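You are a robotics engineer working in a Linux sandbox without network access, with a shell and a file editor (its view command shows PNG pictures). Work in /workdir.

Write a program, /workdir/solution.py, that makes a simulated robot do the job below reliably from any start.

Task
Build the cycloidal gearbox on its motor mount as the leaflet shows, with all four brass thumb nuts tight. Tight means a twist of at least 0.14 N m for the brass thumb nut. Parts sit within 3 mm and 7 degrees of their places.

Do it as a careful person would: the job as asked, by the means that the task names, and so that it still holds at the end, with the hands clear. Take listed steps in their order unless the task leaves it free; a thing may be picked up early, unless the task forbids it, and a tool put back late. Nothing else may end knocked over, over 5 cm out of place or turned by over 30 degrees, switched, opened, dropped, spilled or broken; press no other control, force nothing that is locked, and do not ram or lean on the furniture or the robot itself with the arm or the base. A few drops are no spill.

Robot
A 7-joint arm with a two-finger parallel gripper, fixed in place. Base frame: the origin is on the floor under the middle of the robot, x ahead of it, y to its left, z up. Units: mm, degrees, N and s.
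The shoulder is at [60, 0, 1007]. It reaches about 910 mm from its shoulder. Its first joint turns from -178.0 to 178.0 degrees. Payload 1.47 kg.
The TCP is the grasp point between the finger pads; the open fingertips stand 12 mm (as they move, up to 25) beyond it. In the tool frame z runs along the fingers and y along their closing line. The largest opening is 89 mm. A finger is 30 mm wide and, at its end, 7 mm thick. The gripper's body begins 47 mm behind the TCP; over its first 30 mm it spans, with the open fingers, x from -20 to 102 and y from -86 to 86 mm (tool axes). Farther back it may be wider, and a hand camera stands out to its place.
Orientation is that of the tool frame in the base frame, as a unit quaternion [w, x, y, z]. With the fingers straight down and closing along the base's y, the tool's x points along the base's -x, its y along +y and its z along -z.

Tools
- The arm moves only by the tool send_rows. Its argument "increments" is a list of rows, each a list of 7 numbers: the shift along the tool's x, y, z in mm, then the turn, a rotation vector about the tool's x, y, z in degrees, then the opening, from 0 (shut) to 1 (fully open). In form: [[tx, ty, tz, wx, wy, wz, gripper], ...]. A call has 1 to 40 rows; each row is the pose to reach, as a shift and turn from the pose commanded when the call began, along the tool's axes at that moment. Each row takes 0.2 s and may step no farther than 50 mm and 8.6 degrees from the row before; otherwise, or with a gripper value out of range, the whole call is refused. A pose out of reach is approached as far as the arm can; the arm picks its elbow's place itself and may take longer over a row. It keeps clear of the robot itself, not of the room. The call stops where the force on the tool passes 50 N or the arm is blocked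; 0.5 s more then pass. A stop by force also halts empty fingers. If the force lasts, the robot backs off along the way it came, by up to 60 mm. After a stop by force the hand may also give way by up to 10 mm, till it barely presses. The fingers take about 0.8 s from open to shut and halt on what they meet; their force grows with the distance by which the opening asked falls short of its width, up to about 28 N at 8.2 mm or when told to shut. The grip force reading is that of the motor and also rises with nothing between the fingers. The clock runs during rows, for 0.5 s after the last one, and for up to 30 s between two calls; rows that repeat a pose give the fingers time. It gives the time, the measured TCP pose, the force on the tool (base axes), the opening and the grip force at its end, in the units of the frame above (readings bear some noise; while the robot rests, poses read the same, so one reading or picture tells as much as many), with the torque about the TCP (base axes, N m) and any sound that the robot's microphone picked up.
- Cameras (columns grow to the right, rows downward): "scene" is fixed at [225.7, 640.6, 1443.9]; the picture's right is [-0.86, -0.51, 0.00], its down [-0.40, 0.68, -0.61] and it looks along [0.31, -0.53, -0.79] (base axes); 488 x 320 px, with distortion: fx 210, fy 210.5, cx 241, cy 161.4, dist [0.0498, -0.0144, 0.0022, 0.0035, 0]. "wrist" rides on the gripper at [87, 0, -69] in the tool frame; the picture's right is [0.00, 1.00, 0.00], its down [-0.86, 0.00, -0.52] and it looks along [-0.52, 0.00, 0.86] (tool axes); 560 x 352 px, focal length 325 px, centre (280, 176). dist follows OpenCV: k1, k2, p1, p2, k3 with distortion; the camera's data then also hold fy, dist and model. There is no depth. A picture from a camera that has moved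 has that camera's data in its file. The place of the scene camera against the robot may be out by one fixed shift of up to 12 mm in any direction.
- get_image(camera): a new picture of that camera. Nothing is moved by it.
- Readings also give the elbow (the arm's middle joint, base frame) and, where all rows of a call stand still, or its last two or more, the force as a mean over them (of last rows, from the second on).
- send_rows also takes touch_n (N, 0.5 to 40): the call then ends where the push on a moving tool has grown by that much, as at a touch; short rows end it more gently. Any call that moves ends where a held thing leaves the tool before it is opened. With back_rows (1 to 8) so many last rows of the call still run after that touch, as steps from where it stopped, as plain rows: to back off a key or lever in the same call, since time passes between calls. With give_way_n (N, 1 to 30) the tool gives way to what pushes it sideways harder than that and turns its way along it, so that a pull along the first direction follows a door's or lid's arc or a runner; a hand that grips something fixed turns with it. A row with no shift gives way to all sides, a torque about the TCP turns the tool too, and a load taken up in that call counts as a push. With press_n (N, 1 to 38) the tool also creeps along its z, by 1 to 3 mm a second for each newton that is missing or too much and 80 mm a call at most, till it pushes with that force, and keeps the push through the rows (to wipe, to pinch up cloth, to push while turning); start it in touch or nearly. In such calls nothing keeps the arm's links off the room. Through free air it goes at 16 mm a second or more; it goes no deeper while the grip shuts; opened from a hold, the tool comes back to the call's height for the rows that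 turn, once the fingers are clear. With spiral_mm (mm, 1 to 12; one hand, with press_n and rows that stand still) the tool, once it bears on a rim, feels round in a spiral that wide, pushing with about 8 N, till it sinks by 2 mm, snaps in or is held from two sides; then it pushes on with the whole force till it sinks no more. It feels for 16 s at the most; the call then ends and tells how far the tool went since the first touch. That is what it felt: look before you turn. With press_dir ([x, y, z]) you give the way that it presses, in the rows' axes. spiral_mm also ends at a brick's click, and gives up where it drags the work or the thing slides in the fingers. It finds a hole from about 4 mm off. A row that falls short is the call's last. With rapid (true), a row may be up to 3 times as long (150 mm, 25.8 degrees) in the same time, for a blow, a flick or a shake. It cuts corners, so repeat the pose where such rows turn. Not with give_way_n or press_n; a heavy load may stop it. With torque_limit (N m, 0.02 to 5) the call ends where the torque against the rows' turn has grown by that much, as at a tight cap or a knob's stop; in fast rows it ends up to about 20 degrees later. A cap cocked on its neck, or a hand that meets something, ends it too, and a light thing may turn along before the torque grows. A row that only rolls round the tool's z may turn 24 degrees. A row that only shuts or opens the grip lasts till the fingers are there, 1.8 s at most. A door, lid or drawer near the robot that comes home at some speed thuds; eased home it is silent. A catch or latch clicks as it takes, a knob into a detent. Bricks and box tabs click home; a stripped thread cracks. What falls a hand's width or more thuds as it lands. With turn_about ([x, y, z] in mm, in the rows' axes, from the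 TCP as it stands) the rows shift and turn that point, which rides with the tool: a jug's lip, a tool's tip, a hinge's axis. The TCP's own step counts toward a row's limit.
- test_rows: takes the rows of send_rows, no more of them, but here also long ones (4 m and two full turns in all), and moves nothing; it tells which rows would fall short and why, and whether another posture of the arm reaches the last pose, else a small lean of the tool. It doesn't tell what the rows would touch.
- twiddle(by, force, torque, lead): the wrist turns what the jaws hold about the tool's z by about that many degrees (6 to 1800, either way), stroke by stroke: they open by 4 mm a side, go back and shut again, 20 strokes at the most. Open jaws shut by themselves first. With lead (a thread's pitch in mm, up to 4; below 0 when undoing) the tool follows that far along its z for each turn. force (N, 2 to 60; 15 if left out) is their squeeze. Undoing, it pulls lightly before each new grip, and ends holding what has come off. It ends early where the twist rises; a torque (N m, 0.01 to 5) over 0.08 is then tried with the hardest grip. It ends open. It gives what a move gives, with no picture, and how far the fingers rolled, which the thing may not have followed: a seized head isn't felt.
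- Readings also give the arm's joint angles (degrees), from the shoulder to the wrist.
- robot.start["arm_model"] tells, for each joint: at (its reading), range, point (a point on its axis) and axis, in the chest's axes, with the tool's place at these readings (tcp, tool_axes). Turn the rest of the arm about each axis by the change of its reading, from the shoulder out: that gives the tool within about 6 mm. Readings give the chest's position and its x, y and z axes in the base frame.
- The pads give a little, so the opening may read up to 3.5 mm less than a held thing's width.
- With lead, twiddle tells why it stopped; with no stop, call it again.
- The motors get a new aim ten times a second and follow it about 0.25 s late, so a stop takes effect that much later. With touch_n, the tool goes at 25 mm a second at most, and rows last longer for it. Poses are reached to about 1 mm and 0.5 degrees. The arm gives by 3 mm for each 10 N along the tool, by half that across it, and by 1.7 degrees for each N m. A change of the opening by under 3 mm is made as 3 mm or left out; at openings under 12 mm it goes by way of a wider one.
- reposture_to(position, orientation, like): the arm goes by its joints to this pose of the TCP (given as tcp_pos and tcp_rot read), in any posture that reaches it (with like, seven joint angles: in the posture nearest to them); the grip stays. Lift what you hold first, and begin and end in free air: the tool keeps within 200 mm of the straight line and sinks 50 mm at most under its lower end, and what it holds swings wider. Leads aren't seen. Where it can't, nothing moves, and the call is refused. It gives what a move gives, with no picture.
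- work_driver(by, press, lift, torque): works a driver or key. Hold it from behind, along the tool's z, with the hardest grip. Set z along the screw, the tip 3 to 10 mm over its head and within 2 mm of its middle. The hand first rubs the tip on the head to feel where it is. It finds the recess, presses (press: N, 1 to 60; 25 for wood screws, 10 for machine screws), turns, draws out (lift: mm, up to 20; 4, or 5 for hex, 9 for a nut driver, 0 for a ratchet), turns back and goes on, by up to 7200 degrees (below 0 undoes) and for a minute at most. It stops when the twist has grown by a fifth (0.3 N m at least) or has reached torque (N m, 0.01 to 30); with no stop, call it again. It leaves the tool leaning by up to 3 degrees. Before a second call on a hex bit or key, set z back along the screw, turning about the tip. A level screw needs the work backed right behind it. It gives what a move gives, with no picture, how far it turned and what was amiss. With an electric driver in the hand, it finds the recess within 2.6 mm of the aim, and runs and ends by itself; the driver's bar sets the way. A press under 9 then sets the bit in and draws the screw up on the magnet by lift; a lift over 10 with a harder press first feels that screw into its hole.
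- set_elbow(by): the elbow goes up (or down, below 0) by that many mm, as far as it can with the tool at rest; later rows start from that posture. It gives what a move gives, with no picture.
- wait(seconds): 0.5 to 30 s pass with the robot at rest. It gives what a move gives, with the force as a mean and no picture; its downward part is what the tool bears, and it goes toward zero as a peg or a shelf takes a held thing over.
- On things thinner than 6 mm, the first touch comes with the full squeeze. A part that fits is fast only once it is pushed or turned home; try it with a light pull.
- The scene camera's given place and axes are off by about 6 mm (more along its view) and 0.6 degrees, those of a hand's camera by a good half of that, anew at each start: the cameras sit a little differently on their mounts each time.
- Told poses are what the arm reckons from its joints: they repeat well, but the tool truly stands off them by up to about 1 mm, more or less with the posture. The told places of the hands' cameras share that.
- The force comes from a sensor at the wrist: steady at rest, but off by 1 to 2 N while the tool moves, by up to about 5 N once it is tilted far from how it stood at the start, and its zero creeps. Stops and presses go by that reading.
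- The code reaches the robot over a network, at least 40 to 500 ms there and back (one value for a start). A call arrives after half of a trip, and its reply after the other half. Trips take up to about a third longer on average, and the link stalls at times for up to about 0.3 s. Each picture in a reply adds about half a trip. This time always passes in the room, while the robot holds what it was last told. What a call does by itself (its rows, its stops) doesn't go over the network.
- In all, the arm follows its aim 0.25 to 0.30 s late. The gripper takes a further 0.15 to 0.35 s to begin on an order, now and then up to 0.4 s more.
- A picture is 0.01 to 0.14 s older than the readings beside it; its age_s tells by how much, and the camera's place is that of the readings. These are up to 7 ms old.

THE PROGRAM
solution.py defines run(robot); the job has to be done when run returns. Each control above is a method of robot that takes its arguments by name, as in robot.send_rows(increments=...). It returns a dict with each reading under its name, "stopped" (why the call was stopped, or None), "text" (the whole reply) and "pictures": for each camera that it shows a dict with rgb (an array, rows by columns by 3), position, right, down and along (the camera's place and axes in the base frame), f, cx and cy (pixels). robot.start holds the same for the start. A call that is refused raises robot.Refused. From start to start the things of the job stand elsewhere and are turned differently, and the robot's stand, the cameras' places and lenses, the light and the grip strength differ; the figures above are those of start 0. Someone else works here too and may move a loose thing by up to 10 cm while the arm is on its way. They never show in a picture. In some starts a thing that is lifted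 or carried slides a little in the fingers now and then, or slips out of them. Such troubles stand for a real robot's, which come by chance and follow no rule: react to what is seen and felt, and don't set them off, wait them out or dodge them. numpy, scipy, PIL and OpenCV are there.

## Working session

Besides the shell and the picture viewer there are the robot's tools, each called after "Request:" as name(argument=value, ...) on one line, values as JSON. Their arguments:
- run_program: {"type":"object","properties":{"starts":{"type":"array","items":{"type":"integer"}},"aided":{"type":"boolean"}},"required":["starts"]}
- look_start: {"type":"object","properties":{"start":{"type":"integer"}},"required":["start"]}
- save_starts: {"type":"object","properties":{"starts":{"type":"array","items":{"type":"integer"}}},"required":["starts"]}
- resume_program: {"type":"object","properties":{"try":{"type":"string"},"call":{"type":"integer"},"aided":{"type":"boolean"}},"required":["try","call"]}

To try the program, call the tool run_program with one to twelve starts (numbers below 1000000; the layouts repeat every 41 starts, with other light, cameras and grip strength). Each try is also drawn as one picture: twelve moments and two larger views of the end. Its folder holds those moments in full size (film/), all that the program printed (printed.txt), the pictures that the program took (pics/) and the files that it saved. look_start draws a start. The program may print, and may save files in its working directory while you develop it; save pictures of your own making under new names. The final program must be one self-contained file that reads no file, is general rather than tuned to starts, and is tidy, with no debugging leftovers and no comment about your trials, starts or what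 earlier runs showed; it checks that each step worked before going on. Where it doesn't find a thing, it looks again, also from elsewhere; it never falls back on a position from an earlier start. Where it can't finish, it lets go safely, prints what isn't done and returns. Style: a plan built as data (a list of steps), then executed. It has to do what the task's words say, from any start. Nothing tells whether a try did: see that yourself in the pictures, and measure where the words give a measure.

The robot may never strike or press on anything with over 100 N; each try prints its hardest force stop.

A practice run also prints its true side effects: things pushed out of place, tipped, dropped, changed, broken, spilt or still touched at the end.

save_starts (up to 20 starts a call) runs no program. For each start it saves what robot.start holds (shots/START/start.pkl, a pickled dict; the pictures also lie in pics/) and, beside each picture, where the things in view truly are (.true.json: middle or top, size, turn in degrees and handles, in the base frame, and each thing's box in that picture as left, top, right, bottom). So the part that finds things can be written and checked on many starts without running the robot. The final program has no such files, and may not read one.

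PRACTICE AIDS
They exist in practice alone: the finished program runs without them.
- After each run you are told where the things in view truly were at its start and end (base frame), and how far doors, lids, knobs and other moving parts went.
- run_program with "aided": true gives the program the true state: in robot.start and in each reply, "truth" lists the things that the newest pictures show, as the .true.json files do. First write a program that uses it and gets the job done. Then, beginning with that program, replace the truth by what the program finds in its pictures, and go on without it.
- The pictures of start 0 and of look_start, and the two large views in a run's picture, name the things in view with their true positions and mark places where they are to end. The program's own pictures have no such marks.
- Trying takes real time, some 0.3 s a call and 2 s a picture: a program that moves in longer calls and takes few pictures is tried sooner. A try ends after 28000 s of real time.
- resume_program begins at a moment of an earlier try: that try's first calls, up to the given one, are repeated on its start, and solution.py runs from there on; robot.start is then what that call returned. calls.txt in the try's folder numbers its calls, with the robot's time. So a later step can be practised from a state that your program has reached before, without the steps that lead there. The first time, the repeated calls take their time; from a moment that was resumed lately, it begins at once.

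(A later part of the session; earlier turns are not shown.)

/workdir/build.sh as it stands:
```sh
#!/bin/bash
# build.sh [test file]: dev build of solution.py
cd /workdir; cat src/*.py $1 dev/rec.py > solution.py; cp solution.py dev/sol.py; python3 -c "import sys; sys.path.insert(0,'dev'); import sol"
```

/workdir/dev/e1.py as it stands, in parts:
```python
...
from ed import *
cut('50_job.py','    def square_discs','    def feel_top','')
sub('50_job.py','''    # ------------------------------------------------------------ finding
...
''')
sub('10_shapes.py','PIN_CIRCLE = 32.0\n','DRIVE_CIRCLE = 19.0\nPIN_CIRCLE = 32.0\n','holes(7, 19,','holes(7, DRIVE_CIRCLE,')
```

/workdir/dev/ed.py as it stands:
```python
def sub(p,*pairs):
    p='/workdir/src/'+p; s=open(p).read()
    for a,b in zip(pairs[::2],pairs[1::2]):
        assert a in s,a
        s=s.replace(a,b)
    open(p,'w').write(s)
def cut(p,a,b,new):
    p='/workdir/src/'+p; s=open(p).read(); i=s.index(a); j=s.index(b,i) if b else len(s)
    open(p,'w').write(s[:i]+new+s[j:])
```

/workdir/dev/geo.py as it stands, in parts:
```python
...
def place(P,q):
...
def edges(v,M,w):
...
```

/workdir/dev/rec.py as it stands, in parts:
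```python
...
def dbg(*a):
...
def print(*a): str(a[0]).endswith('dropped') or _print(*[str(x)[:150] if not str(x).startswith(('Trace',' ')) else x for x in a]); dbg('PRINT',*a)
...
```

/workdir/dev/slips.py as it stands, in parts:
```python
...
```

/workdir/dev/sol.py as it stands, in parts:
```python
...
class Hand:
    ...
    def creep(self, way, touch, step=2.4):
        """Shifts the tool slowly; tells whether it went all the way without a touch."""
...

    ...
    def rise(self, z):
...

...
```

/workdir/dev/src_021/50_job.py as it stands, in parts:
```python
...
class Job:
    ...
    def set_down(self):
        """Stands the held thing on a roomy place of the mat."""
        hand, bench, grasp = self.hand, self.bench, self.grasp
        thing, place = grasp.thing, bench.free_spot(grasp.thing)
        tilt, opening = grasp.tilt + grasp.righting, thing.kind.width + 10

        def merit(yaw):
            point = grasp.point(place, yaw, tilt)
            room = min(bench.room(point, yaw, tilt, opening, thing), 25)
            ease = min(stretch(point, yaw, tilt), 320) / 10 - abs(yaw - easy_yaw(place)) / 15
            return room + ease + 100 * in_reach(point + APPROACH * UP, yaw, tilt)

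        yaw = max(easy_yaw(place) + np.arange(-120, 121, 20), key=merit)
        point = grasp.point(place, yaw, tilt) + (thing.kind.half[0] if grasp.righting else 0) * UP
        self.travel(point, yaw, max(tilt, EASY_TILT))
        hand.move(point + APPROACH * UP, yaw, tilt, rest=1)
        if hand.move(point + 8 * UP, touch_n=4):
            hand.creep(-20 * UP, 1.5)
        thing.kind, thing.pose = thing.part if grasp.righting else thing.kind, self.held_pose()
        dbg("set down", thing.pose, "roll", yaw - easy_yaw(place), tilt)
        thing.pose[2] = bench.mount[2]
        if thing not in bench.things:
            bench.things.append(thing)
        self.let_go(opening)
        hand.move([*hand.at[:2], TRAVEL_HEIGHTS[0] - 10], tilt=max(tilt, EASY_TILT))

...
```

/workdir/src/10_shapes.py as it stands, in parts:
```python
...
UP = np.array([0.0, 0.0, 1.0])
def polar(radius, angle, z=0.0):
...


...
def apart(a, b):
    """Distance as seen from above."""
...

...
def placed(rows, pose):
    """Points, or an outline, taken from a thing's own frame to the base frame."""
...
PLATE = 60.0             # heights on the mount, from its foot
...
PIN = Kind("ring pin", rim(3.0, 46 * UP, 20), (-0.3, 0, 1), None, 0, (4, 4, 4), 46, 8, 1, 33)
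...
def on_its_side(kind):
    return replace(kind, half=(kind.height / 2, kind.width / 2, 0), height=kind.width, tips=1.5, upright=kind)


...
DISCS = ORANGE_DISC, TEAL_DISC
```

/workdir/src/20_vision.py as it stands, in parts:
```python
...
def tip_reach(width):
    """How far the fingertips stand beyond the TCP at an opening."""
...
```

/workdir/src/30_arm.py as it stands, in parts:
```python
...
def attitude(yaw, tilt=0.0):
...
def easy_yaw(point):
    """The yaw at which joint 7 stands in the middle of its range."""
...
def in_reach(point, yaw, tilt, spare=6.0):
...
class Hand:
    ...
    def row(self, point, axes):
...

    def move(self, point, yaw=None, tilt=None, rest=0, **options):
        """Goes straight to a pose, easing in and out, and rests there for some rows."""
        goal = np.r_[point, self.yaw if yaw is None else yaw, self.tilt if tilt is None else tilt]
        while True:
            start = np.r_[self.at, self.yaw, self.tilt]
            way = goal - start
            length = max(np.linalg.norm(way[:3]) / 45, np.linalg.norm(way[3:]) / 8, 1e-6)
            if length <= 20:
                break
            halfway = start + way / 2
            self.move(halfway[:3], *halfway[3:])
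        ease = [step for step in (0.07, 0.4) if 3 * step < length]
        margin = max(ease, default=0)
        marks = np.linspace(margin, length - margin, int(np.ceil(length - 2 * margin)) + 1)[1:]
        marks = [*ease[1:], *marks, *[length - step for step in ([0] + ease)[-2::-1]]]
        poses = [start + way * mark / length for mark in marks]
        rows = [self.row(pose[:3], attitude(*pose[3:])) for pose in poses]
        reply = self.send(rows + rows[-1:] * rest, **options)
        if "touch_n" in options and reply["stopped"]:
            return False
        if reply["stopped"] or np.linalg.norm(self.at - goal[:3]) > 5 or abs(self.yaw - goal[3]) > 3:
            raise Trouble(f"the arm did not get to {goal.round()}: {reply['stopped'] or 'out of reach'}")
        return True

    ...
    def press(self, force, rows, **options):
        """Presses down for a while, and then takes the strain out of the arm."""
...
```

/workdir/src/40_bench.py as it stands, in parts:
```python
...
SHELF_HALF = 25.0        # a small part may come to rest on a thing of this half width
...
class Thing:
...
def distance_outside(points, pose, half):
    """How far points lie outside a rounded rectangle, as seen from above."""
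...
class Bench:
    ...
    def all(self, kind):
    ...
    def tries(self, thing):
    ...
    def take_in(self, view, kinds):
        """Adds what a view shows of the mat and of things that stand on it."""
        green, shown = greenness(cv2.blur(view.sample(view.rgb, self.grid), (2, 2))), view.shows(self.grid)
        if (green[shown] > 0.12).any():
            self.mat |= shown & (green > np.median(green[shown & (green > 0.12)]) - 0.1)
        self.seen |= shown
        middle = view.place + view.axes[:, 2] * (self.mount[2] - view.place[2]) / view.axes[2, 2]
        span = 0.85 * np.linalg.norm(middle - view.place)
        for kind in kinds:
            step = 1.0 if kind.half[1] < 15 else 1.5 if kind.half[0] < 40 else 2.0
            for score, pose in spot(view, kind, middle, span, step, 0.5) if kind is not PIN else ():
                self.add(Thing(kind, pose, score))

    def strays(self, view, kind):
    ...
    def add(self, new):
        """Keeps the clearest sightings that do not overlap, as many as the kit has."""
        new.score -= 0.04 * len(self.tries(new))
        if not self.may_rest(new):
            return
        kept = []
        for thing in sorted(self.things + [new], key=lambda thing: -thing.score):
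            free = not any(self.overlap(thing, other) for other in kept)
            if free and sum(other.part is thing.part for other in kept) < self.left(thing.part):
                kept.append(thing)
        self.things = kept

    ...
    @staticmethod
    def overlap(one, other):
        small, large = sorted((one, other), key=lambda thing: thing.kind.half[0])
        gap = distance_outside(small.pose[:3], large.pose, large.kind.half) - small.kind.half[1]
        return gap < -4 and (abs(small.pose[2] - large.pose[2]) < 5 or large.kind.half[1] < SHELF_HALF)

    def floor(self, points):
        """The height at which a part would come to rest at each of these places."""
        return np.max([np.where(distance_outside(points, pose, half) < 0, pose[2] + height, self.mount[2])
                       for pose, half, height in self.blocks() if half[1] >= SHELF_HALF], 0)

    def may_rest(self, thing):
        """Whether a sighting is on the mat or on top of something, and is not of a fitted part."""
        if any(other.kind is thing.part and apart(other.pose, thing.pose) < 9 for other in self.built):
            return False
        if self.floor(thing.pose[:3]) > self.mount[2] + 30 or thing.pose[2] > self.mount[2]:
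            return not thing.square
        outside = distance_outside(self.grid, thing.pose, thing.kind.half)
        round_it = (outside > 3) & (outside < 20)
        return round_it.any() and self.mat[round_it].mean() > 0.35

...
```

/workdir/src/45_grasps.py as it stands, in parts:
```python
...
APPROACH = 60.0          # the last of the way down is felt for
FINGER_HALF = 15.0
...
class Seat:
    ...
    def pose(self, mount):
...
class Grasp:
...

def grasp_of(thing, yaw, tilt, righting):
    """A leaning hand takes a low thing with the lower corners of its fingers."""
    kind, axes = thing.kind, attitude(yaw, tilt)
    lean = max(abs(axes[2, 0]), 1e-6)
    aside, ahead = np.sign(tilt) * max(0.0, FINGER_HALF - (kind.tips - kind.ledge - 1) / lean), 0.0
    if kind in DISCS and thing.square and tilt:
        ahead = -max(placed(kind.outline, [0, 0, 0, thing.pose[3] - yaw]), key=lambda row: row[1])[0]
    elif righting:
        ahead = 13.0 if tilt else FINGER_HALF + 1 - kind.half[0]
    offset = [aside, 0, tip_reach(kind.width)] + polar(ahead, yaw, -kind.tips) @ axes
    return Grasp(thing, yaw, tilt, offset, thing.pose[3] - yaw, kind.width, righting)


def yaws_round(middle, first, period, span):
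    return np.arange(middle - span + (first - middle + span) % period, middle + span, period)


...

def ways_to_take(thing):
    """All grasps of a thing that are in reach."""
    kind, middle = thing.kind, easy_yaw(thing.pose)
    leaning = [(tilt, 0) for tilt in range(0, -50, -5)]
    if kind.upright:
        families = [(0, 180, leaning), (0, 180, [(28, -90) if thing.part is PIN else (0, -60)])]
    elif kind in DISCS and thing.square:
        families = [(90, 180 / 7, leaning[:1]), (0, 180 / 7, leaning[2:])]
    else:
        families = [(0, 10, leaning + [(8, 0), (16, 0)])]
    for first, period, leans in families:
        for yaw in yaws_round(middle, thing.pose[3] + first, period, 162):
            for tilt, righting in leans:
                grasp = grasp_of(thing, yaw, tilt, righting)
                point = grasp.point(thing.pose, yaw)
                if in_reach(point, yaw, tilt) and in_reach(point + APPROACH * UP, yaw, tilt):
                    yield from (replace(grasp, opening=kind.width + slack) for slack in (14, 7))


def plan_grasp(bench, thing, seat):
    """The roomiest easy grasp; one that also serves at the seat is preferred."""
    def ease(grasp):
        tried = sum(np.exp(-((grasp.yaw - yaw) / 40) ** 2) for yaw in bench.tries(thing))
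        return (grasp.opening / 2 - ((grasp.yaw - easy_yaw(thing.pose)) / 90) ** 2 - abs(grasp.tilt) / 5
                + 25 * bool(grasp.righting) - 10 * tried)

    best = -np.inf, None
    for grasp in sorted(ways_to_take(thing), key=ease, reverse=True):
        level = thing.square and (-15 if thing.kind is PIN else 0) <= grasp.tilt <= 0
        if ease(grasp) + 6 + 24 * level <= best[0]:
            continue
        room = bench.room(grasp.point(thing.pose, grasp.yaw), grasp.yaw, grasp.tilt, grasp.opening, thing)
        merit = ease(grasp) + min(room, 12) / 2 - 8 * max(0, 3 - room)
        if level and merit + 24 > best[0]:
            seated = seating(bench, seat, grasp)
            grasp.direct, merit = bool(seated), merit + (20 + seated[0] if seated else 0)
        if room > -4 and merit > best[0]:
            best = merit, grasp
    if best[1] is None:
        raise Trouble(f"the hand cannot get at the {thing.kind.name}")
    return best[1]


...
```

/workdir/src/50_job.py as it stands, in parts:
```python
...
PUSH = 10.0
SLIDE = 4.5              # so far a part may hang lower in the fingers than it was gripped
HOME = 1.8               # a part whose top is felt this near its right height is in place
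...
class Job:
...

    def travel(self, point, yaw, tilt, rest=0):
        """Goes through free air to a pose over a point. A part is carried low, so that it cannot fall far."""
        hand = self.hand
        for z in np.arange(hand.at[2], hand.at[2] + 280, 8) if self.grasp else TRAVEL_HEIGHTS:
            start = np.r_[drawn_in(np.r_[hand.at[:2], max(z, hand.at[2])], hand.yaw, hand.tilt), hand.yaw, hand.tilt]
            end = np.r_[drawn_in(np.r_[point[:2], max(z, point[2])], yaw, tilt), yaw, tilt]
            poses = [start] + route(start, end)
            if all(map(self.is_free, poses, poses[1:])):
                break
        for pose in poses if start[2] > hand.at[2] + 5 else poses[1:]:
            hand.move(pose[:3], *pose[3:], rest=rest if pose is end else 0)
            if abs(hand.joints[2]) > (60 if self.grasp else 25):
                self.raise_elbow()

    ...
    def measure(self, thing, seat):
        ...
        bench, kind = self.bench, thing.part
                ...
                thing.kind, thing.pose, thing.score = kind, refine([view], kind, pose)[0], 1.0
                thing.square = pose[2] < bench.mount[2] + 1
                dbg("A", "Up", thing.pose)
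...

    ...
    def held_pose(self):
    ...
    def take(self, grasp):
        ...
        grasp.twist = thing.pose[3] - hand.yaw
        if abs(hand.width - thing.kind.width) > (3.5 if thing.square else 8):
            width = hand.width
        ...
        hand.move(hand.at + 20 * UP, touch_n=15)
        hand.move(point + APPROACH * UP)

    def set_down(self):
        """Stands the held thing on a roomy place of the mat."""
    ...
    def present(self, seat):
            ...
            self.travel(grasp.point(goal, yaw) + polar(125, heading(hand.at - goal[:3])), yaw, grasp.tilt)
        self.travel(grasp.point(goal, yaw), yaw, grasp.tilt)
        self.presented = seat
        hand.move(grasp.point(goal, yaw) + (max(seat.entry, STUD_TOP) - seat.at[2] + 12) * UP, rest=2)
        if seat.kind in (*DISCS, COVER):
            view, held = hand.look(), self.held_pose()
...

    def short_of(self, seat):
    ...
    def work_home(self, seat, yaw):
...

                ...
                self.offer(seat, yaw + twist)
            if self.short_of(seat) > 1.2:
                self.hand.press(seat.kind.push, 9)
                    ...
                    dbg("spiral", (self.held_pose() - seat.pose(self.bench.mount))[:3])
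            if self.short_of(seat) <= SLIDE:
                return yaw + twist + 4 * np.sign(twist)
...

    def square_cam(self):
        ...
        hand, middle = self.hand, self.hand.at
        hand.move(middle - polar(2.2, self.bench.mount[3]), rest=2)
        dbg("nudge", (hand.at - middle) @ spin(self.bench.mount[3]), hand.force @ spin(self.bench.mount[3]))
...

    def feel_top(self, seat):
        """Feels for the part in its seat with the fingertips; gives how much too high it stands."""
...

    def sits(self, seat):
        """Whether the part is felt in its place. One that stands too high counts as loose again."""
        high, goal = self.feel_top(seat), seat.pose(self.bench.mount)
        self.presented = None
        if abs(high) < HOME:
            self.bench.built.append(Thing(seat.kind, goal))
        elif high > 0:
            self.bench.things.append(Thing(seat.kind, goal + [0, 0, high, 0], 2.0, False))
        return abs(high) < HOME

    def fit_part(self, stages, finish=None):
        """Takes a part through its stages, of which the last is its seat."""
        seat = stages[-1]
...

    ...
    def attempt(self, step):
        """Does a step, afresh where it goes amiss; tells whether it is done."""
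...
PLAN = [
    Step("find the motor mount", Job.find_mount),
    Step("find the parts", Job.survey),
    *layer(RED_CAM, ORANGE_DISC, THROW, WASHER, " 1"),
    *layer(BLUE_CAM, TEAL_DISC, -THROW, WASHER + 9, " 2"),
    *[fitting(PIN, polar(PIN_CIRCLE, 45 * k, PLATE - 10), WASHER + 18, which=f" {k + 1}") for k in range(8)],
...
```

```bash
cd /workdir && python3 - <<'E'
import sys; sys.path.insert(0,'dev')
from ed import *
cut('45_grasps.py','def grasp_of','def yaws_round','''def grasp_of(thing, yaw, tilt, shift=0.0, righting=0.0):
    """A leaning hand takes a low thing with the lower corners of its fingers; a shifted one, with their edges."""
    kind, axes = thing.kind, attitude(yaw, tilt)
    lean, tips = max(abs(axes[2, 0]), 1e-6), 1.5 if righting else kind.tips + 2 * bool(shift)
    aside, ahead = np.sign(tilt) * max(0.0, FINGER_HALF - (tips - kind.ledge - 1) / lean), shift
    if kind in DISCS and thing.square and tilt:
        ahead = -max(placed(kind.outline, [0, 0, 0, thing.pose[3] - yaw]), key=lambda row: row[1])[0]
    offset = [aside, 0, tip_reach(kind.width)] + polar(ahead, yaw, -tips) @ axes
    direct = thing.square and not shift and (-15 if kind is PIN else 0) <= tilt <= 0
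    return Grasp(thing, yaw, tilt, offset, thing.pose[3] - yaw, kind.width, righting, direct)


''')
cut('45_grasps.py','def ways_to_take','def plan_grasp','''def ways_to_take(thing):
    """All grasps of a thing that are in reach."""
    kind, middle = thing.kind, easy_yaw(thing.pose)
    plumb, leaning = [(0, 0), (0, -9), (0, 9)], [(tilt, 0) for tilt in (8, 16, *range(-10, -50, -5))]
    if kind in DISCS and thing.square:
        families = [(90, 180 / 7, plumb), (0, 180 / 7, leaning)]
    else:
        families = [(0, 10 if thing.square else 22.5, plumb + [(-5, 0)] + leaning)]
    if kind.upright:
        families.append((0, 180, [(28, 13, -90) if thing.part is PIN else (0, FINGER_HALF + 1 - kind.half[0], -60)]))
    for first, period, manners in families:
        for yaw in yaws_round(middle, thing.pose[3] + first, period, 162):
            for grasp in (grasp_of(thing, yaw, *manner) for manner in manners):
                point = grasp.point(thing.pose, yaw)
                if in_reach(point, yaw, grasp.tilt) and in_reach(point + APPROACH * UP, yaw, grasp.tilt):
                    yield from (replace(grasp, opening=kind.width + slack) for slack in (14, 7))


''')
sub('45_grasps.py','''                + 25 * bool(grasp.righting) - 10 * tried)''','''                - abs(grasp.offset[0]) / 3 + 25 * bool(grasp.righting) - 10 * tried)''',
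'''        level = thing.square and (-15 if thing.kind is PIN else 0) <= grasp.tilt <= 0
        if ease(grasp) + 6 + 24 * level <= best[0]:''','''        if ease(grasp) + 6 + 24 * grasp.direct <= best[0]:''',
'''        if level and merit + 24 > best[0]:''','''        if grasp.direct and merit + 24 > best[0]:''')
sub('10_shapes.py','height=kind.width, tips=1.5, upright=kind)','height=kind.width,\n                   tips=min(kind.width / 2 - 2.5, 6), upright=kind)')
sub('30_arm.py','def move(self, point, yaw=None, tilt=None, rest=0, **options):','def move(self, point, yaw=None, tilt=None, rest=0, pace=45.0, **options):',
'np.linalg.norm(way[:3]) / 45,','np.linalg.norm(way[:3]) / pace,')
sub('40_bench.py','''                self.add(Thing(kind, pose, score))
''','''                sight = np.linspace(pose[:3] + kind.height * UP, view.place, 100)
                if (self.floor(sight) < np.maximum(sight[:, 2], self.mount[2] + PLATE - 1)).all():
                    self.add(Thing(kind, pose, score))
''',
'apart(other.pose, thing.pose) < 9 for','apart(other.pose, thing.pose) < 16 for',
'''        if self.floor(thing.pose[:3]) > self.mount[2] + 30 or thing.pose[2] > self.mount[2]:
            return not thing.square
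''','''        if thing.pose[2] > self.mount[2]:
            return True
''',
'free = not any(self.overlap(thing, other) for other in kept)','free = not any(self.explains(other, thing) for other in kept)')
cut('40_bench.py','    def overlap','    def floor','''    def explains(thing, other):
        """Whether the other sighting may be a piece of this thing."""
        level = abs(thing.pose[2] - other.pose[2]) < 5 or thing.kind.half[1] < SHELF_HALF
        gap = distance_outside(other.pose[:3], thing.pose, thing.kind.half) - other.kind.half[1]
        return level and gap < -4 and other.kind.half[1] < 2 * thing.kind.half[1]

''')
sub('50_job.py','def travel(self, point, yaw, tilt, rest=0):','def travel(self, point, yaw, tilt, **manner):',
'rest=rest if pose is end else 0)','**(manner if pose is end else {}))',
'''        self.travel(grasp.point(goal, yaw), yaw, grasp.tilt)
        self.presented = seat
''','''        self.presented = seat
        self.travel(grasp.point(goal, yaw), yaw, grasp.tilt, pace=16)
''',
'thing.square = pose[2] < bench.mount[2] + 1','thing.square = pose[2] < bench.mount[2] + 1 and len(bench.tries(thing)) < 2',
'''        if abs(hand.width - thing.kind.width) > (3.5 if thing.square else 8):''',
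'''        narrowest = 2 * min(thing.kind.half[:2]) if thing.kind.upright and not grasp.righting else thing.kind.width
        if not narrowest - 3.5 < hand.width < thing.kind.width + (3.5 if thing.square else 6):''',
'''        hand.move(point + APPROACH * UP)

    def set_down''','''        hand.move(point + APPROACH * UP)

    def set_down''',
'polar(2.2, self.bench.mount[3])','polar(3, self.bench.mount[3])')
cut('50_job.py','            if self.short_of(seat) > 1.2:','            if self.short_of(seat) <= SLIDE:','''            for width in (0, 3, 4.5, 0, 3):
                force = PUSH if self.short_of(seat) < seat.entry - seat.at[2] - 5 else seat.kind.push
                if width and self.short_of(seat) > SLIDE:
                    self.hand.press(force, 3, spiral_mm=width)
                    dbg("spiral", (self.held_pose() - seat.pose(self.bench.mount))[:3])
                elif not width and self.short_of(seat) > 1.2:
                    self.hand.press(force, 9)
                    dbg("pressed", (self.held_pose() - seat.pose(self.bench.mount))[:3])
''')
cut('50_job.py','    def sits','    def fit_part','''    def sits(self, seat):
        """Whether the part is felt in its place. One that stands too high is taken off again."""
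        high, goal = self.feel_top(seat), seat.pose(self.bench.mount)
        self.presented = None
        if abs(high) < HOME:
            self.bench.built.append(Thing(seat.kind, goal))
        elif high > 0:
            self.take(plan_grasp(self.bench, Thing(seat.kind, goal + [0, 0, 0.7 * high, 0], square=False), seat))
            self.set_down()
        return abs(high) < HOME

''')
E
grep -n "def set_down" -B32 -A32 src/50_job.py | sed -n 1,75p
```

```text
197-            return Thing(PIN, np.r_[feet[len(self.bench.tried) % len(feet)], rack.pose[3]])
198-        return None
199-
200-    # ------------------------------------------------------------ taking and setting down
201-
202-    def held_pose(self):
203-        return np.r_[self.hand.at + self.hand.axes @ self.grasp.offset, self.hand.yaw + self.grasp.twist]
204-
205-    def take(self, grasp):
206-        hand, thing = self.hand, grasp.thing
207-        point = grasp.point(thing.pose, grasp.yaw)
208-        dbg("take", thing.pose, "roll", grasp.yaw - easy_yaw(point), "tilt", grasp.tilt, grasp.righting, grasp.direct, "room", self.bench.room(point, grasp.yaw, grasp.tilt, grasp.opening, thing), grasp.opening)
209-        if apart(hand.at, point) > 20 or abs(hand.yaw - grasp.yaw) > 20 or hand.at[2] < TRAVEL_HEIGHTS[0] - 10:
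210-            self.travel(point, grasp.yaw, grasp.tilt)
211-        hand.opening = grasp.opening
212-        self.bench.tried.append((thing.pose, grasp.yaw))
213-        hand.move(point + APPROACH * UP, grasp.yaw, grasp.tilt, rest=3)
214-        if not hand.move(point, grasp.yaw, grasp.tilt, touch_n=4) and hand.at[2] > point[2] + (2 if thing.square else 5):
215-            raise Trouble(f"the hand met something over the {thing.kind.name}")
216-        self.grasp = grasp
217-        hand.grip(0)
218-        grasp.offset = (thing.pose[:3] - hand.at) @ hand.axes * [1, 0, 1]
219-        grasp.twist = thing.pose[3] - hand.yaw
220-        narrowest = 2 * min(thing.kind.half[:2]) if thing.kind.upright and not grasp.righting else thing.kind.width
221-        if not narrowest - 3.5 < hand.width < thing.kind.width + (3.5 if thing.square else 6):
222-            width = hand.width
223-            hand.grip(grasp.opening)
224-            raise Trouble(f"the fingers stopped {width:.0f} mm apart on the {thing.kind.name}")
225-        self.bench.tried.pop()
226-        hand.move(hand.at + 20 * UP, touch_n=15)
227-        hand.move(point + APPROACH * UP)
228-
229:    def set_down(self):
230-        """Stands the held thing on a roomy place of the mat."""
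231-        hand, bench, grasp = self.hand, self.bench, self.grasp
232-        thing, place = grasp.thing, bench.free_spot(hand.at, grasp.thing)
233-        tilt, opening = grasp.tilt + grasp.righting, thing.kind.width + 10
234-
235-        def merit(yaw):
236-            point = grasp.point(place, yaw, tilt)
237-            room = min(bench.room(point, yaw, tilt, opening, thing), 25)
238-            ease = min(stretch(point, yaw, tilt), 320) / 10 - abs(yaw - easy_yaw(place)) / 15 - abs(yaw - hand.yaw) / 20
239-            return room + ease + 100 * in_reach(point + APPROACH * UP, yaw, tilt)
240-
241-        yaw = max(easy_yaw(place) + np.arange(-120, 121, 20), key=merit)
242-        point = grasp.point(place, yaw, tilt) + (thing.kind.half[0] if grasp.righting else 0) * UP
243-        self.travel(point, yaw, max(tilt, EASY_TILT))
244-        hand.move(point + APPROACH * UP, yaw, tilt, rest=1)
245-        if hand.move(point + 8 * UP, touch_n=4):
246-            hand.creep(-20 * UP, 1.5)
247-        thing.kind, thing.pose = thing.part if grasp.righting else thing.kind, self.held_pose()
248-        dbg("set down", thing.pose, "roll", yaw - easy_yaw(place), tilt)
249-        thing.pose[2], thing.square = bench.mount[2], thing.square or thing.kind in DISCS
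250-        if thing not in bench.things:
251-            bench.things.append(thing)
252-        self.let_go(opening)
253-        hand.move([*hand.at[:2], TRAVEL_HEIGHTS[0] - 10], tilt=max(tilt, EASY_TILT))
254-
255-    def let_go(self, opening):
256-        hand = self.hand
257-        hand.grip(opening)
258-        self.grasp = None
259-        hand.move(drawn_in(hand.at + APPROACH * UP, hand.yaw, hand.tilt), rest=2)
260-
261-    def fetch(self, seat):
```

```bash
cd /workdir && python3 - <<'E'
import sys; sys.path.insert(0,'dev')
from ed import *
sub('50_job.py','''        self.presented = None
        if abs(high)''','''        if abs(high)''',
'thing.pose[2], thing.square = bench.mount[2], thing.square or thing.kind in DISCS','thing.pose[2] = bench.mount[2]',
'''        hand.move(hand.at + 20 * UP, touch_n=15)
        hand.move(point + APPROACH * UP)''','''        hand.creep(20 * UP, 15, step=5)
        hand.rise(point[2] + APPROACH)''')
E
cat dev/t_slip.py > dev/t_slip2.py; cat >> dev/t_slip2.py <<'E'
DROPS={8:1,9:1,16:1,17:1,18:2,19:2}; SKIP=(2,3,4,5,6,7,10,11,12,13,14,15,20,21)
ATTEMPTS=5
def run(robot):
    job=Job(robot)
    for step in PLAN:
        if not job.attempt(step): print('FAILED',step.what)
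    print('The end')
E
./build.sh dev/t_slip2.py
```

```text
(no output)
```

Request:
run_program(starts=[1,7,12,26,33], aided=true)

```text
start 1: the program ran to its end; ended at 1072 s after 400 calls; force stops 0; side effects: none; picture: runs/026_start1/film.png
truly, at the start (base frame, mm): red cam middle [578.0, 241.0, 744.0], turned 102.0 degrees; bronze bush middle [234.0, 384.0, 744.0], turned -142.0 degrees; orange lobed disc middle [447.0, 98.0, 744.0], turned -130.0 degrees; blue cam middle [509.0, 454.0, 744.0], turned -85.0 degrees; bronze bush middle [534.0, 319.0, 744.0], turned -17.0 degrees; teal lobed disc middle [441.0, 247.0, 744.0], turned 65.0 degrees; dark output flange middle [328.0, 308.0, 766.0], turned 37.0 degrees; square gearbox cover middle [160.0, 466.0, 752.0], turned -150.0 degrees; brass thumb nut middle [469.0, 493.0, 747.0], turned -81.0 degrees; brass thumb nut middle [187.0, 572.0, 747.0], turned -105.0 degrees; brass thumb nut middle [399.0, 618.0, 747.0], turned -87.0 degrees; brass thumb nut middle [375.0, 575.0, 747.0], turned 5.0 degrees
truly, at the end (base frame, mm): bronze bush middle [234.0, 384.0, 744.0], turned -142.0 degrees; blue cam middle [509.0, 454.0, 744.0], turned -85.0 degrees; bronze bush middle [534.0, 319.0, 744.0], turned -17.0 degrees; teal lobed disc middle [441.0, 247.0, 744.0], turned 65.0 degrees; steel ring pin middle [236.0, 600.0, 768.0], turned -49.0 degrees; steel ring pin middle [256.0, 578.0, 768.0], turned -49.0 degrees; steel ring pin middle [276.0, 555.0, 768.0], turned -49.0 degrees; steel ring pin middle [296.0, 533.0, 768.0], turned -49.0 degrees; steel ring pin middle [447.0, 415.0, 813.0], turned -114.0 degrees; steel ring pin middle [408.0, 424.0, 806.0], turned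 -17.0 degrees; steel ring pin middle [438.0, 393.0, 813.0], turned -72.0 degrees; steel ring pin middle [356.0, 505.0, 744.0], turned -140.0 degrees; dark output flange middle [323.0, 365.0, 761.0], turned -13.0 degrees; square gearbox cover middle [415.0, 416.0, 840.0], turned -135.0 degrees; brass thumb nut middle [472.0, 415.0, 845.0], turned -102.0 degrees; brass thumb nut middle [303.0, 502.0, 747.0], turned -150.0 degrees
fit output flange: no loose output flange is found
fit output flange: no loose output flange is found
fit output flange: no loose output flange is found
fit output flange: no loose output flange is found
FAILED fit output flange
The end
real s 839 cpu 46

start 7: the program ran to its end; ended at 1180 s after 480 calls; force stops 0; side effects: none; picture: runs/026_start7/film.png
truly, at the start (base frame, mm): red cam middle [819.0, 162.0, 744.0], turned -68.0 degrees; bronze bush middle [764.0, 322.0, 744.0], turned -34.0 degrees; orange lobed disc middle [684.0, 297.0, 744.0], turned 122.0 degrees; blue cam middle [851.0, 284.0, 744.0], turned 1.0 degrees; bronze bush middle [590.0, 202.0, 744.0], turned 91.0 degrees; teal lobed disc middle [626.0, 128.0, 744.0], turned 18.0 degrees; square gearbox cover middle [460.0, 319.0, 752.0], turned 102.0 degrees; brass thumb nut middle [354.0, 521.0, 747.0], turned -111.0 degrees; brass thumb nut middle [288.0, 505.0, 747.0], turned -153.0 degrees; brass thumb nut middle [380.0, 392.0, 747.0], turned -171.0 degrees; brass thumb nut middle [654.0, 452.0, 747.0], turned 96.0 degrees
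truly, at the end (base frame, mm): bronze bush middle [764.0, 322.0, 744.0], turned -34.0 degrees; blue cam middle [851.0, 284.0, 744.0], turned 1.0 degrees; steel ring pin middle [446.0, 527.0, 768.0], turned -60.0 degrees; steel ring pin middle [461.0, 502.0, 768.0], turned -60.0 degrees; steel ring pin middle [476.0, 476.0, 768.0], turned -60.0 degrees; steel ring pin middle [474.0, 544.0, 768.0], turned -60.0 degrees; steel ring pin middle [467.0, 523.0, 764.0], turned -125.0 degrees; steel ring pin middle [614.0, 357.0, 813.0], turned -67.0 degrees; steel ring pin middle [532.0, 443.0, 757.0], turned -95.0 degrees; dark output flange middle [568.0, 304.0, 761.0], turned 48.0 degrees; square gearbox cover middle [508.0, 353.0, 790.0], turned 131.0 degrees; brass thumb nut middle [535.0, 380.0, 845.0], turned -117.0 degrees; brass thumb nut middle [306.0, 455.0, 747.0], turned 80.0 degrees; brass thumb nut middle [360.0, 347.0, 747.0], turned 165.0 degrees; brass thumb nut middle [432.0, 313.0, 747.0], turned 85.0 degrees; wooden pin block middle [483.0, 497.0, 750.0], turned -60.0 degrees
fit ring pin 2: the fingers hold nothing
fit output flange: no loose output flange is found
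fit output flange: no loose output flange is found
fit output flange: no loose output flange is found
fit output flange: no loose output flange is found
FAILED fit output flange
fit cover: the fingers hold nothing
fit cover: no loose cover is found
fit cover: no loose cover is found
fit cover: no loose cover is found
FAILED fit cover
screw on thumb nut 1: the fingers hold nothing
screw on thumb nut 1: the hand met something over the thumb nut
screw on thumb nut 1: the hand met something over the thumb nut
FAILED screw on thumb nut 1
screw on thumb nut 2: the hand met something over the thumb nut
screw on thumb nut 2: the hand met something over the thumb nut
screw on thumb nut 2: the thumb nut did not get tight: the twist did not rise
FAILED screw on thumb nut 2
The end
real s 790 cpu 65

start 12: the program ran to its end; ended at 1065 s after 562 calls; force stops 0; side effects: none; picture: runs/026_start12/film.png
truly, at the start (base frame, mm): red cam middle [645.0, -218.0, 744.0], turned -6.0 degrees; bronze bush middle [440.0, -419.0, 744.0], turned -48.0 degrees; orange lobed disc middle [286.0, -88.0, 744.0], turned -165.0 degrees; bronze bush middle [307.0, -410.0, 744.0], turned -154.0 degrees; teal lobed disc middle [299.0, -336.0, 744.0], turned 62.0 degrees; steel ring pin middle [556.0, 69.0, 768.0], turned -85.0 degrees; steel ring pin middle [559.0, 39.0, 768.0], turned -85.0 degrees; steel ring pin middle [561.0, 9.0, 768.0], turned -85.0 degrees; steel ring pin middle [564.0, -21.0, 768.0], turned -85.0 degrees; steel ring pin middle [588.0, 72.0, 768.0], turned -85.0 degrees; steel ring pin middle [591.0, 42.0, 768.0], turned -85.0 degrees; steel ring pin middle [593.0, 12.0, 768.0], turned -85.0 degrees; steel ring pin middle [596.0,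 -18.0, 768.0], turned -85.0 degrees; dark output flange middle [320.0, -189.0, 766.0], turned -126.0 degrees; square gearbox cover middle [403.0, 58.0, 752.0], turned -117.0 degrees; brass thumb nut middle [408.0, 179.0, 747.0], turned -87.0 degrees
truly, at the end (base frame, mm): bronze bush middle [440.0, -419.0, 744.0], turned -48.0 degrees; orange lobed disc middle [286.0, -88.0, 744.0], turned -165.0 degrees; blue cam middle [484.0, -255.0, 744.0], turned -24.0 degrees; bronze bush middle [307.0, -410.0, 744.0], turned -154.0 degrees; teal lobed disc middle [299.0, -336.0, 744.0], turned 62.0 degrees; steel ring pin middle [487.0, -182.0, 813.0], turned -135.0 degrees; dark output flange middle [361.0, -130.0, 761.0], turned 100.0 degrees; square gearbox cover middle [487.0, -150.0, 840.0], turned -180.0 degrees; brass thumb nut middle [517.0, -242.0, 747.0], turned -150.0 degrees; wooden pin block middle [576.0, 25.0, 750.0], turned -85.0 degrees; gearbox leaflet middle [776.0, -80.0, 873.0], turned -92.0 degrees; black relay middle [535.0, -595.0, 757.0], turned 2.0 degrees; purple stepper driver middle [615.0, -585.0, 751.0], turned -86.0 degrees
fit output flange: no loose output flange is found
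fit output flange: no loose output flange is found
fit output flange: no loose output flange is found
fit output flange: no loose output flange is found
FAILED fit output flange
screw on thumb nut 1: the hand met something over the thumb nut
screw on thumb nut 1: the hand met something over the thumb nut
screw on thumb nut 1: the hand met something over the thumb nut
FAILED screw on thumb nut 1
screw on thumb nut 2: the hand met something over the thumb nut
screw on thumb nut 2: the hand met something over the thumb nut
screw on thumb nut 2: the hand met something over the thumb nut
screw on thumb nut 2: the hand met something over the thumb nut
FAILED screw on thumb nut 2
The end
real s 674 cpu 68

start 26: the program ran to its end; ended at 1644 s after 629 calls; force stops 0; side effects: none; picture: runs/026_start26/film.png
truly, at the start (base frame, mm): red cam middle [600.0, 383.0, 744.0], turned -173.0 degrees; bronze bush middle [445.0, 172.0, 744.0], turned -139.0 degrees; orange lobed disc middle [546.0, 235.0, 744.0], turned -102.0 degrees; blue cam middle [420.0, 343.0, 744.0], turned 71.0 degrees; bronze bush middle [458.0, 86.0, 744.0], turned -180.0 degrees; teal lobed disc middle [371.0, 144.0, 744.0], turned -7.0 degrees; dark output flange middle [369.0, 571.0, 766.0], turned -53.0 degrees; square gearbox cover middle [225.0, 334.0, 752.0], turned 47.0 degrees; brass thumb nut middle [183.0, 494.0, 747.0], turned 168.0 degrees; brass thumb nut middle [388.0, 504.0, 747.0], turned -98.0 degrees; brass thumb nut middle [255.0, 479.0, 747.0], turned 67.0 degrees; brass thumb nut middle [477.0, 347.0, 747.0], turned -25.0 degrees; gearbox leaflet middle [628.0, 553.0, 873.0], turned -42.0 degrees; black relay middle [693.0, 134.0, 757.0], turned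 47.0 degrees
truly, at the end (base frame, mm): red cam middle [600.0, 383.0, 744.0], turned -173.0 degrees; orange lobed disc middle [546.0, 235.0, 744.0], turned -102.0 degrees; blue cam middle [420.0, 343.0, 744.0], turned 71.0 degrees; steel ring pin middle [242.0, 596.0, 768.0], turned -16.0 degrees; steel ring pin middle [271.0, 588.0, 768.0], turned -16.0 degrees; steel ring pin middle [376.0, 415.0, 813.0], turned -89.0 degrees; steel ring pin middle [280.0, 552.0, 763.0], turned -69.0 degrees; steel ring pin middle [367.0, 392.0, 813.0], turned -45.0 degrees; steel ring pin middle [283.0, 609.0, 783.0], turned -19.0 degrees; dark output flange middle [345.0, 415.0, 829.0], turned -43.0 degrees; brass thumb nut middle [288.0, 415.0, 835.0], turned -174.0 degrees; brass thumb nut middle [401.0, 415.0, 845.0], turned -82.0 degrees; brass thumb nut middle [287.0, 415.0, 849.0], turned -132.0 degrees; wooden pin block middle [232.0, 616.0, 750.0], turned -16.0 degrees; gearbox leaflet middle [628.0, 553.0, 873.0], turned -42.0 degrees
fit cover: no loose cover is found
fit cover: no loose cover is found
fit cover: no loose cover is found
fit cover: no loose cover is found
FAILED fit cover
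screw on thumb nut 1: the fingers hold nothing
screw on thumb nut 2: the thumb nut did not get tight: the grip shut on nothing
screw on thumb nut 2: the fingers hold nothing
screw on thumb nut 2: the thumb nut did not get tight: the twist did not rise
FAILED screw on thumb nut 2
The end
real s 1097 cpu 98

start 33: the program ran to its end; ended at 721 s after 379 calls; force stops 0; side effects: none; picture: runs/026_start33/film.png
truly, at the start (base frame, mm): red cam middle [399.0, 270.0, 744.0], turned -51.0 degrees; bronze bush middle [605.0, 106.0, 744.0], turned 162.0 degrees; orange lobed disc middle [458.0, 192.0, 744.0], turned -128.0 degrees; blue cam middle [797.0, 193.0, 744.0], turned -163.0 degrees; bronze bush middle [407.0, 340.0, 744.0], turned -62.0 degrees; teal lobed disc middle [695.0, 184.0, 744.0], turned 82.0 degrees; steel ring pin middle [516.0, 569.0, 768.0], turned -69.0 degrees; steel ring pin middle [527.0, 541.0, 768.0], turned -69.0 degrees; steel ring pin middle [538.0, 513.0, 768.0], turned -69.0 degrees; steel ring pin middle [548.0, 484.0, 768.0], turned -69.0 degrees; steel ring pin middle [546.0, 580.0, 768.0], turned -69.0 degrees; steel ring pin middle [557.0, 552.0, 768.0], turned -69.0 degrees; steel ring pin middle [567.0, 524.0, 768.0], turned -69.0 degrees; steel ring pin middle [578.0, 496.0, 768.0], turned -69.0 degrees; dark output flange middle [540.0, 230.0, 766.0], turned 57.0 degrees; square gearbox cover middle [373.0, 437.0, 752.0], turned 147.0 degrees
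truly, at the end (base frame, mm): red cam middle [399.0, 270.0, 744.0], turned -51.0 degrees; bronze bush middle [605.0, 106.0, 744.0], turned 162.0 degrees; orange lobed disc middle [458.0, 192.0, 744.0], turned -128.0 degrees; blue cam middle [797.0, 193.0, 744.0], turned -163.0 degrees; bronze bush middle [407.0, 340.0, 744.0], turned -62.0 degrees; teal lobed disc middle [695.0, 184.0, 744.0], turned 82.0 degrees; steel ring pin middle [516.0, 569.0, 768.0], turned -69.0 degrees; steel ring pin middle [527.0, 541.0, 768.0], turned -69.0 degrees; steel ring pin middle [538.0, 513.0, 768.0], turned -69.0 degrees; steel ring pin middle [548.0, 485.0, 768.0], turned -69.0 degrees; steel ring pin middle [553.0, 380.0, 813.0], turned -120.0 degrees; steel ring pin middle [552.0, 427.0, 763.0], turned -79.0 degrees; steel ring pin middle [545.0, 357.0, 813.0], turned -68.0 degrees; steel ring pin middle [560.0, 389.0, 804.0], turned 10.0 degrees; dark output flange middle [530.0, 350.0, 826.0], turned -92.0 degrees; square gearbox cover middle [408.0, 480.0, 752.0], turned -62.0 degrees
fit output flange: no loose output flange is found
fit output flange: no loose output flange is found
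fit output flange: no loose output flange is found
fit output flange: no loose output flange is found
FAILED fit output flange
screw on thumb nut 1: the hand met something over the thumb nut
screw on thumb nut 1: the hand met something over the thumb nut
screw on thumb nut 1: the hand met something over the thumb nut
screw on thumb nut 1: the hand met something over the thumb nut
FAILED screw on thumb nut 1
screw on thumb nut 2: the hand met something over the thumb nut
screw on thumb nut 2: the hand met something over the thumb nut
screw on thumb nut 2: the fingers hold nothing
FAILED screw on thumb nut 2
The end
real s 473 cpu 45
```

```bash
cd /workdir && python3 dev/slips.py 026 a | cut -c1-130
```

```text
== 026_start1 [416. 416. 740. 315.]
48 ring p  [356,505,744]t90 U n 27
89 ring p  [408,424,806]t90 [356,505,744]t90 U n 31
136 output  [323,365,761]t115 !!!!! n 81
266 thumb   [469,493,747]t0 [303,502,747]t180 [375,575,747]t0 [399,618,747]t0 U n 21
287 thumb   [469,493,747]t0 [303,502,747]t180 [399,618,747]t0 UU n 48
351 thumb   [393,514,747]t0 [303,502,747]t180 [399,618,747]t0 U n 19
370 thumb   [472,415,845]t0 [393,512,747]t0 [303,502,747]t180 [399,618,747]t0 U n 30

== 026_start12 [ 489. -151.  741.  270.]
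48 ring p  [627,-20,744]t90 U n 27
87 ring p  [627,-20,744]t90 U n 26
131 output  [364,-129,761]t115 !!!!! n 220
396 thumb    UU n 35
431 thumb   [517,-242,747]t0 [353,-91,747]t0 [408,179,747]t0 U!U!U!! n 36
562 thumb   [421,-163,750]t90 [517,-242,747]t0 ! n 0

== 026_start26 [344. 416. 740. 315.]
48 ring p   U n 27
87 ring p   U n 27
133 output  [368,561,766]t0 U n 35
464 thumb   [256,480,747]t0 [183,494,747]t0 [388,504,747]t0 [477,347,747]t0 U n 19
483 thumb   [183,494,747]t0 U!U n 45
542 thumb   [401,415,845]t0 [295,430,752]t180 [183,494,747]t0 [531,316,747]t0 U n 17
559 thumb   [153,520,747]t180 [295,430,752]t180 [401,415,845]t0 [531,316,747]t0 U!U!U!! n 70

== 026_start33 [521. 380. 740. 315.]
49 ring p   U n 26
88 ring p  [559,388,804]t90 U n 25
130 output  [529,350,826]t126 !!!!! n 79
237 thumb   [614,456,747]t0 [506,523,750]t90 [419,566,747]t0 U!U!U!UU!! n 74
365 thumb    U n 14
379 thumb    ! n 0

== 026_start7 [592. 379. 740. 315.]
48 ring p  [534,445,757]t48 U n 27
87 ring p  [532,443,757]t49 [467,523,764]t90 U!U n 29
151 output  [568,303,761]t114 !!!!! n 81
348 thumb   [432,313,747]t0 [380,392,747]t0 [354,521,747]t0 [288,505,747]t0 U!U n 23
371 thumb   [460,440,747]t0 [432,313,747]t0 [380,392,747]t0 [355,521,747]t0 U!U!! n 20
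437 thumb   [306,455,747]t180 [355,521,747]t0 U n 15
452 thumb   [432,313,747]t0 [360,347,747]t0 [306,455,747]t180 [355,521,747]t0 U!! n 28
```

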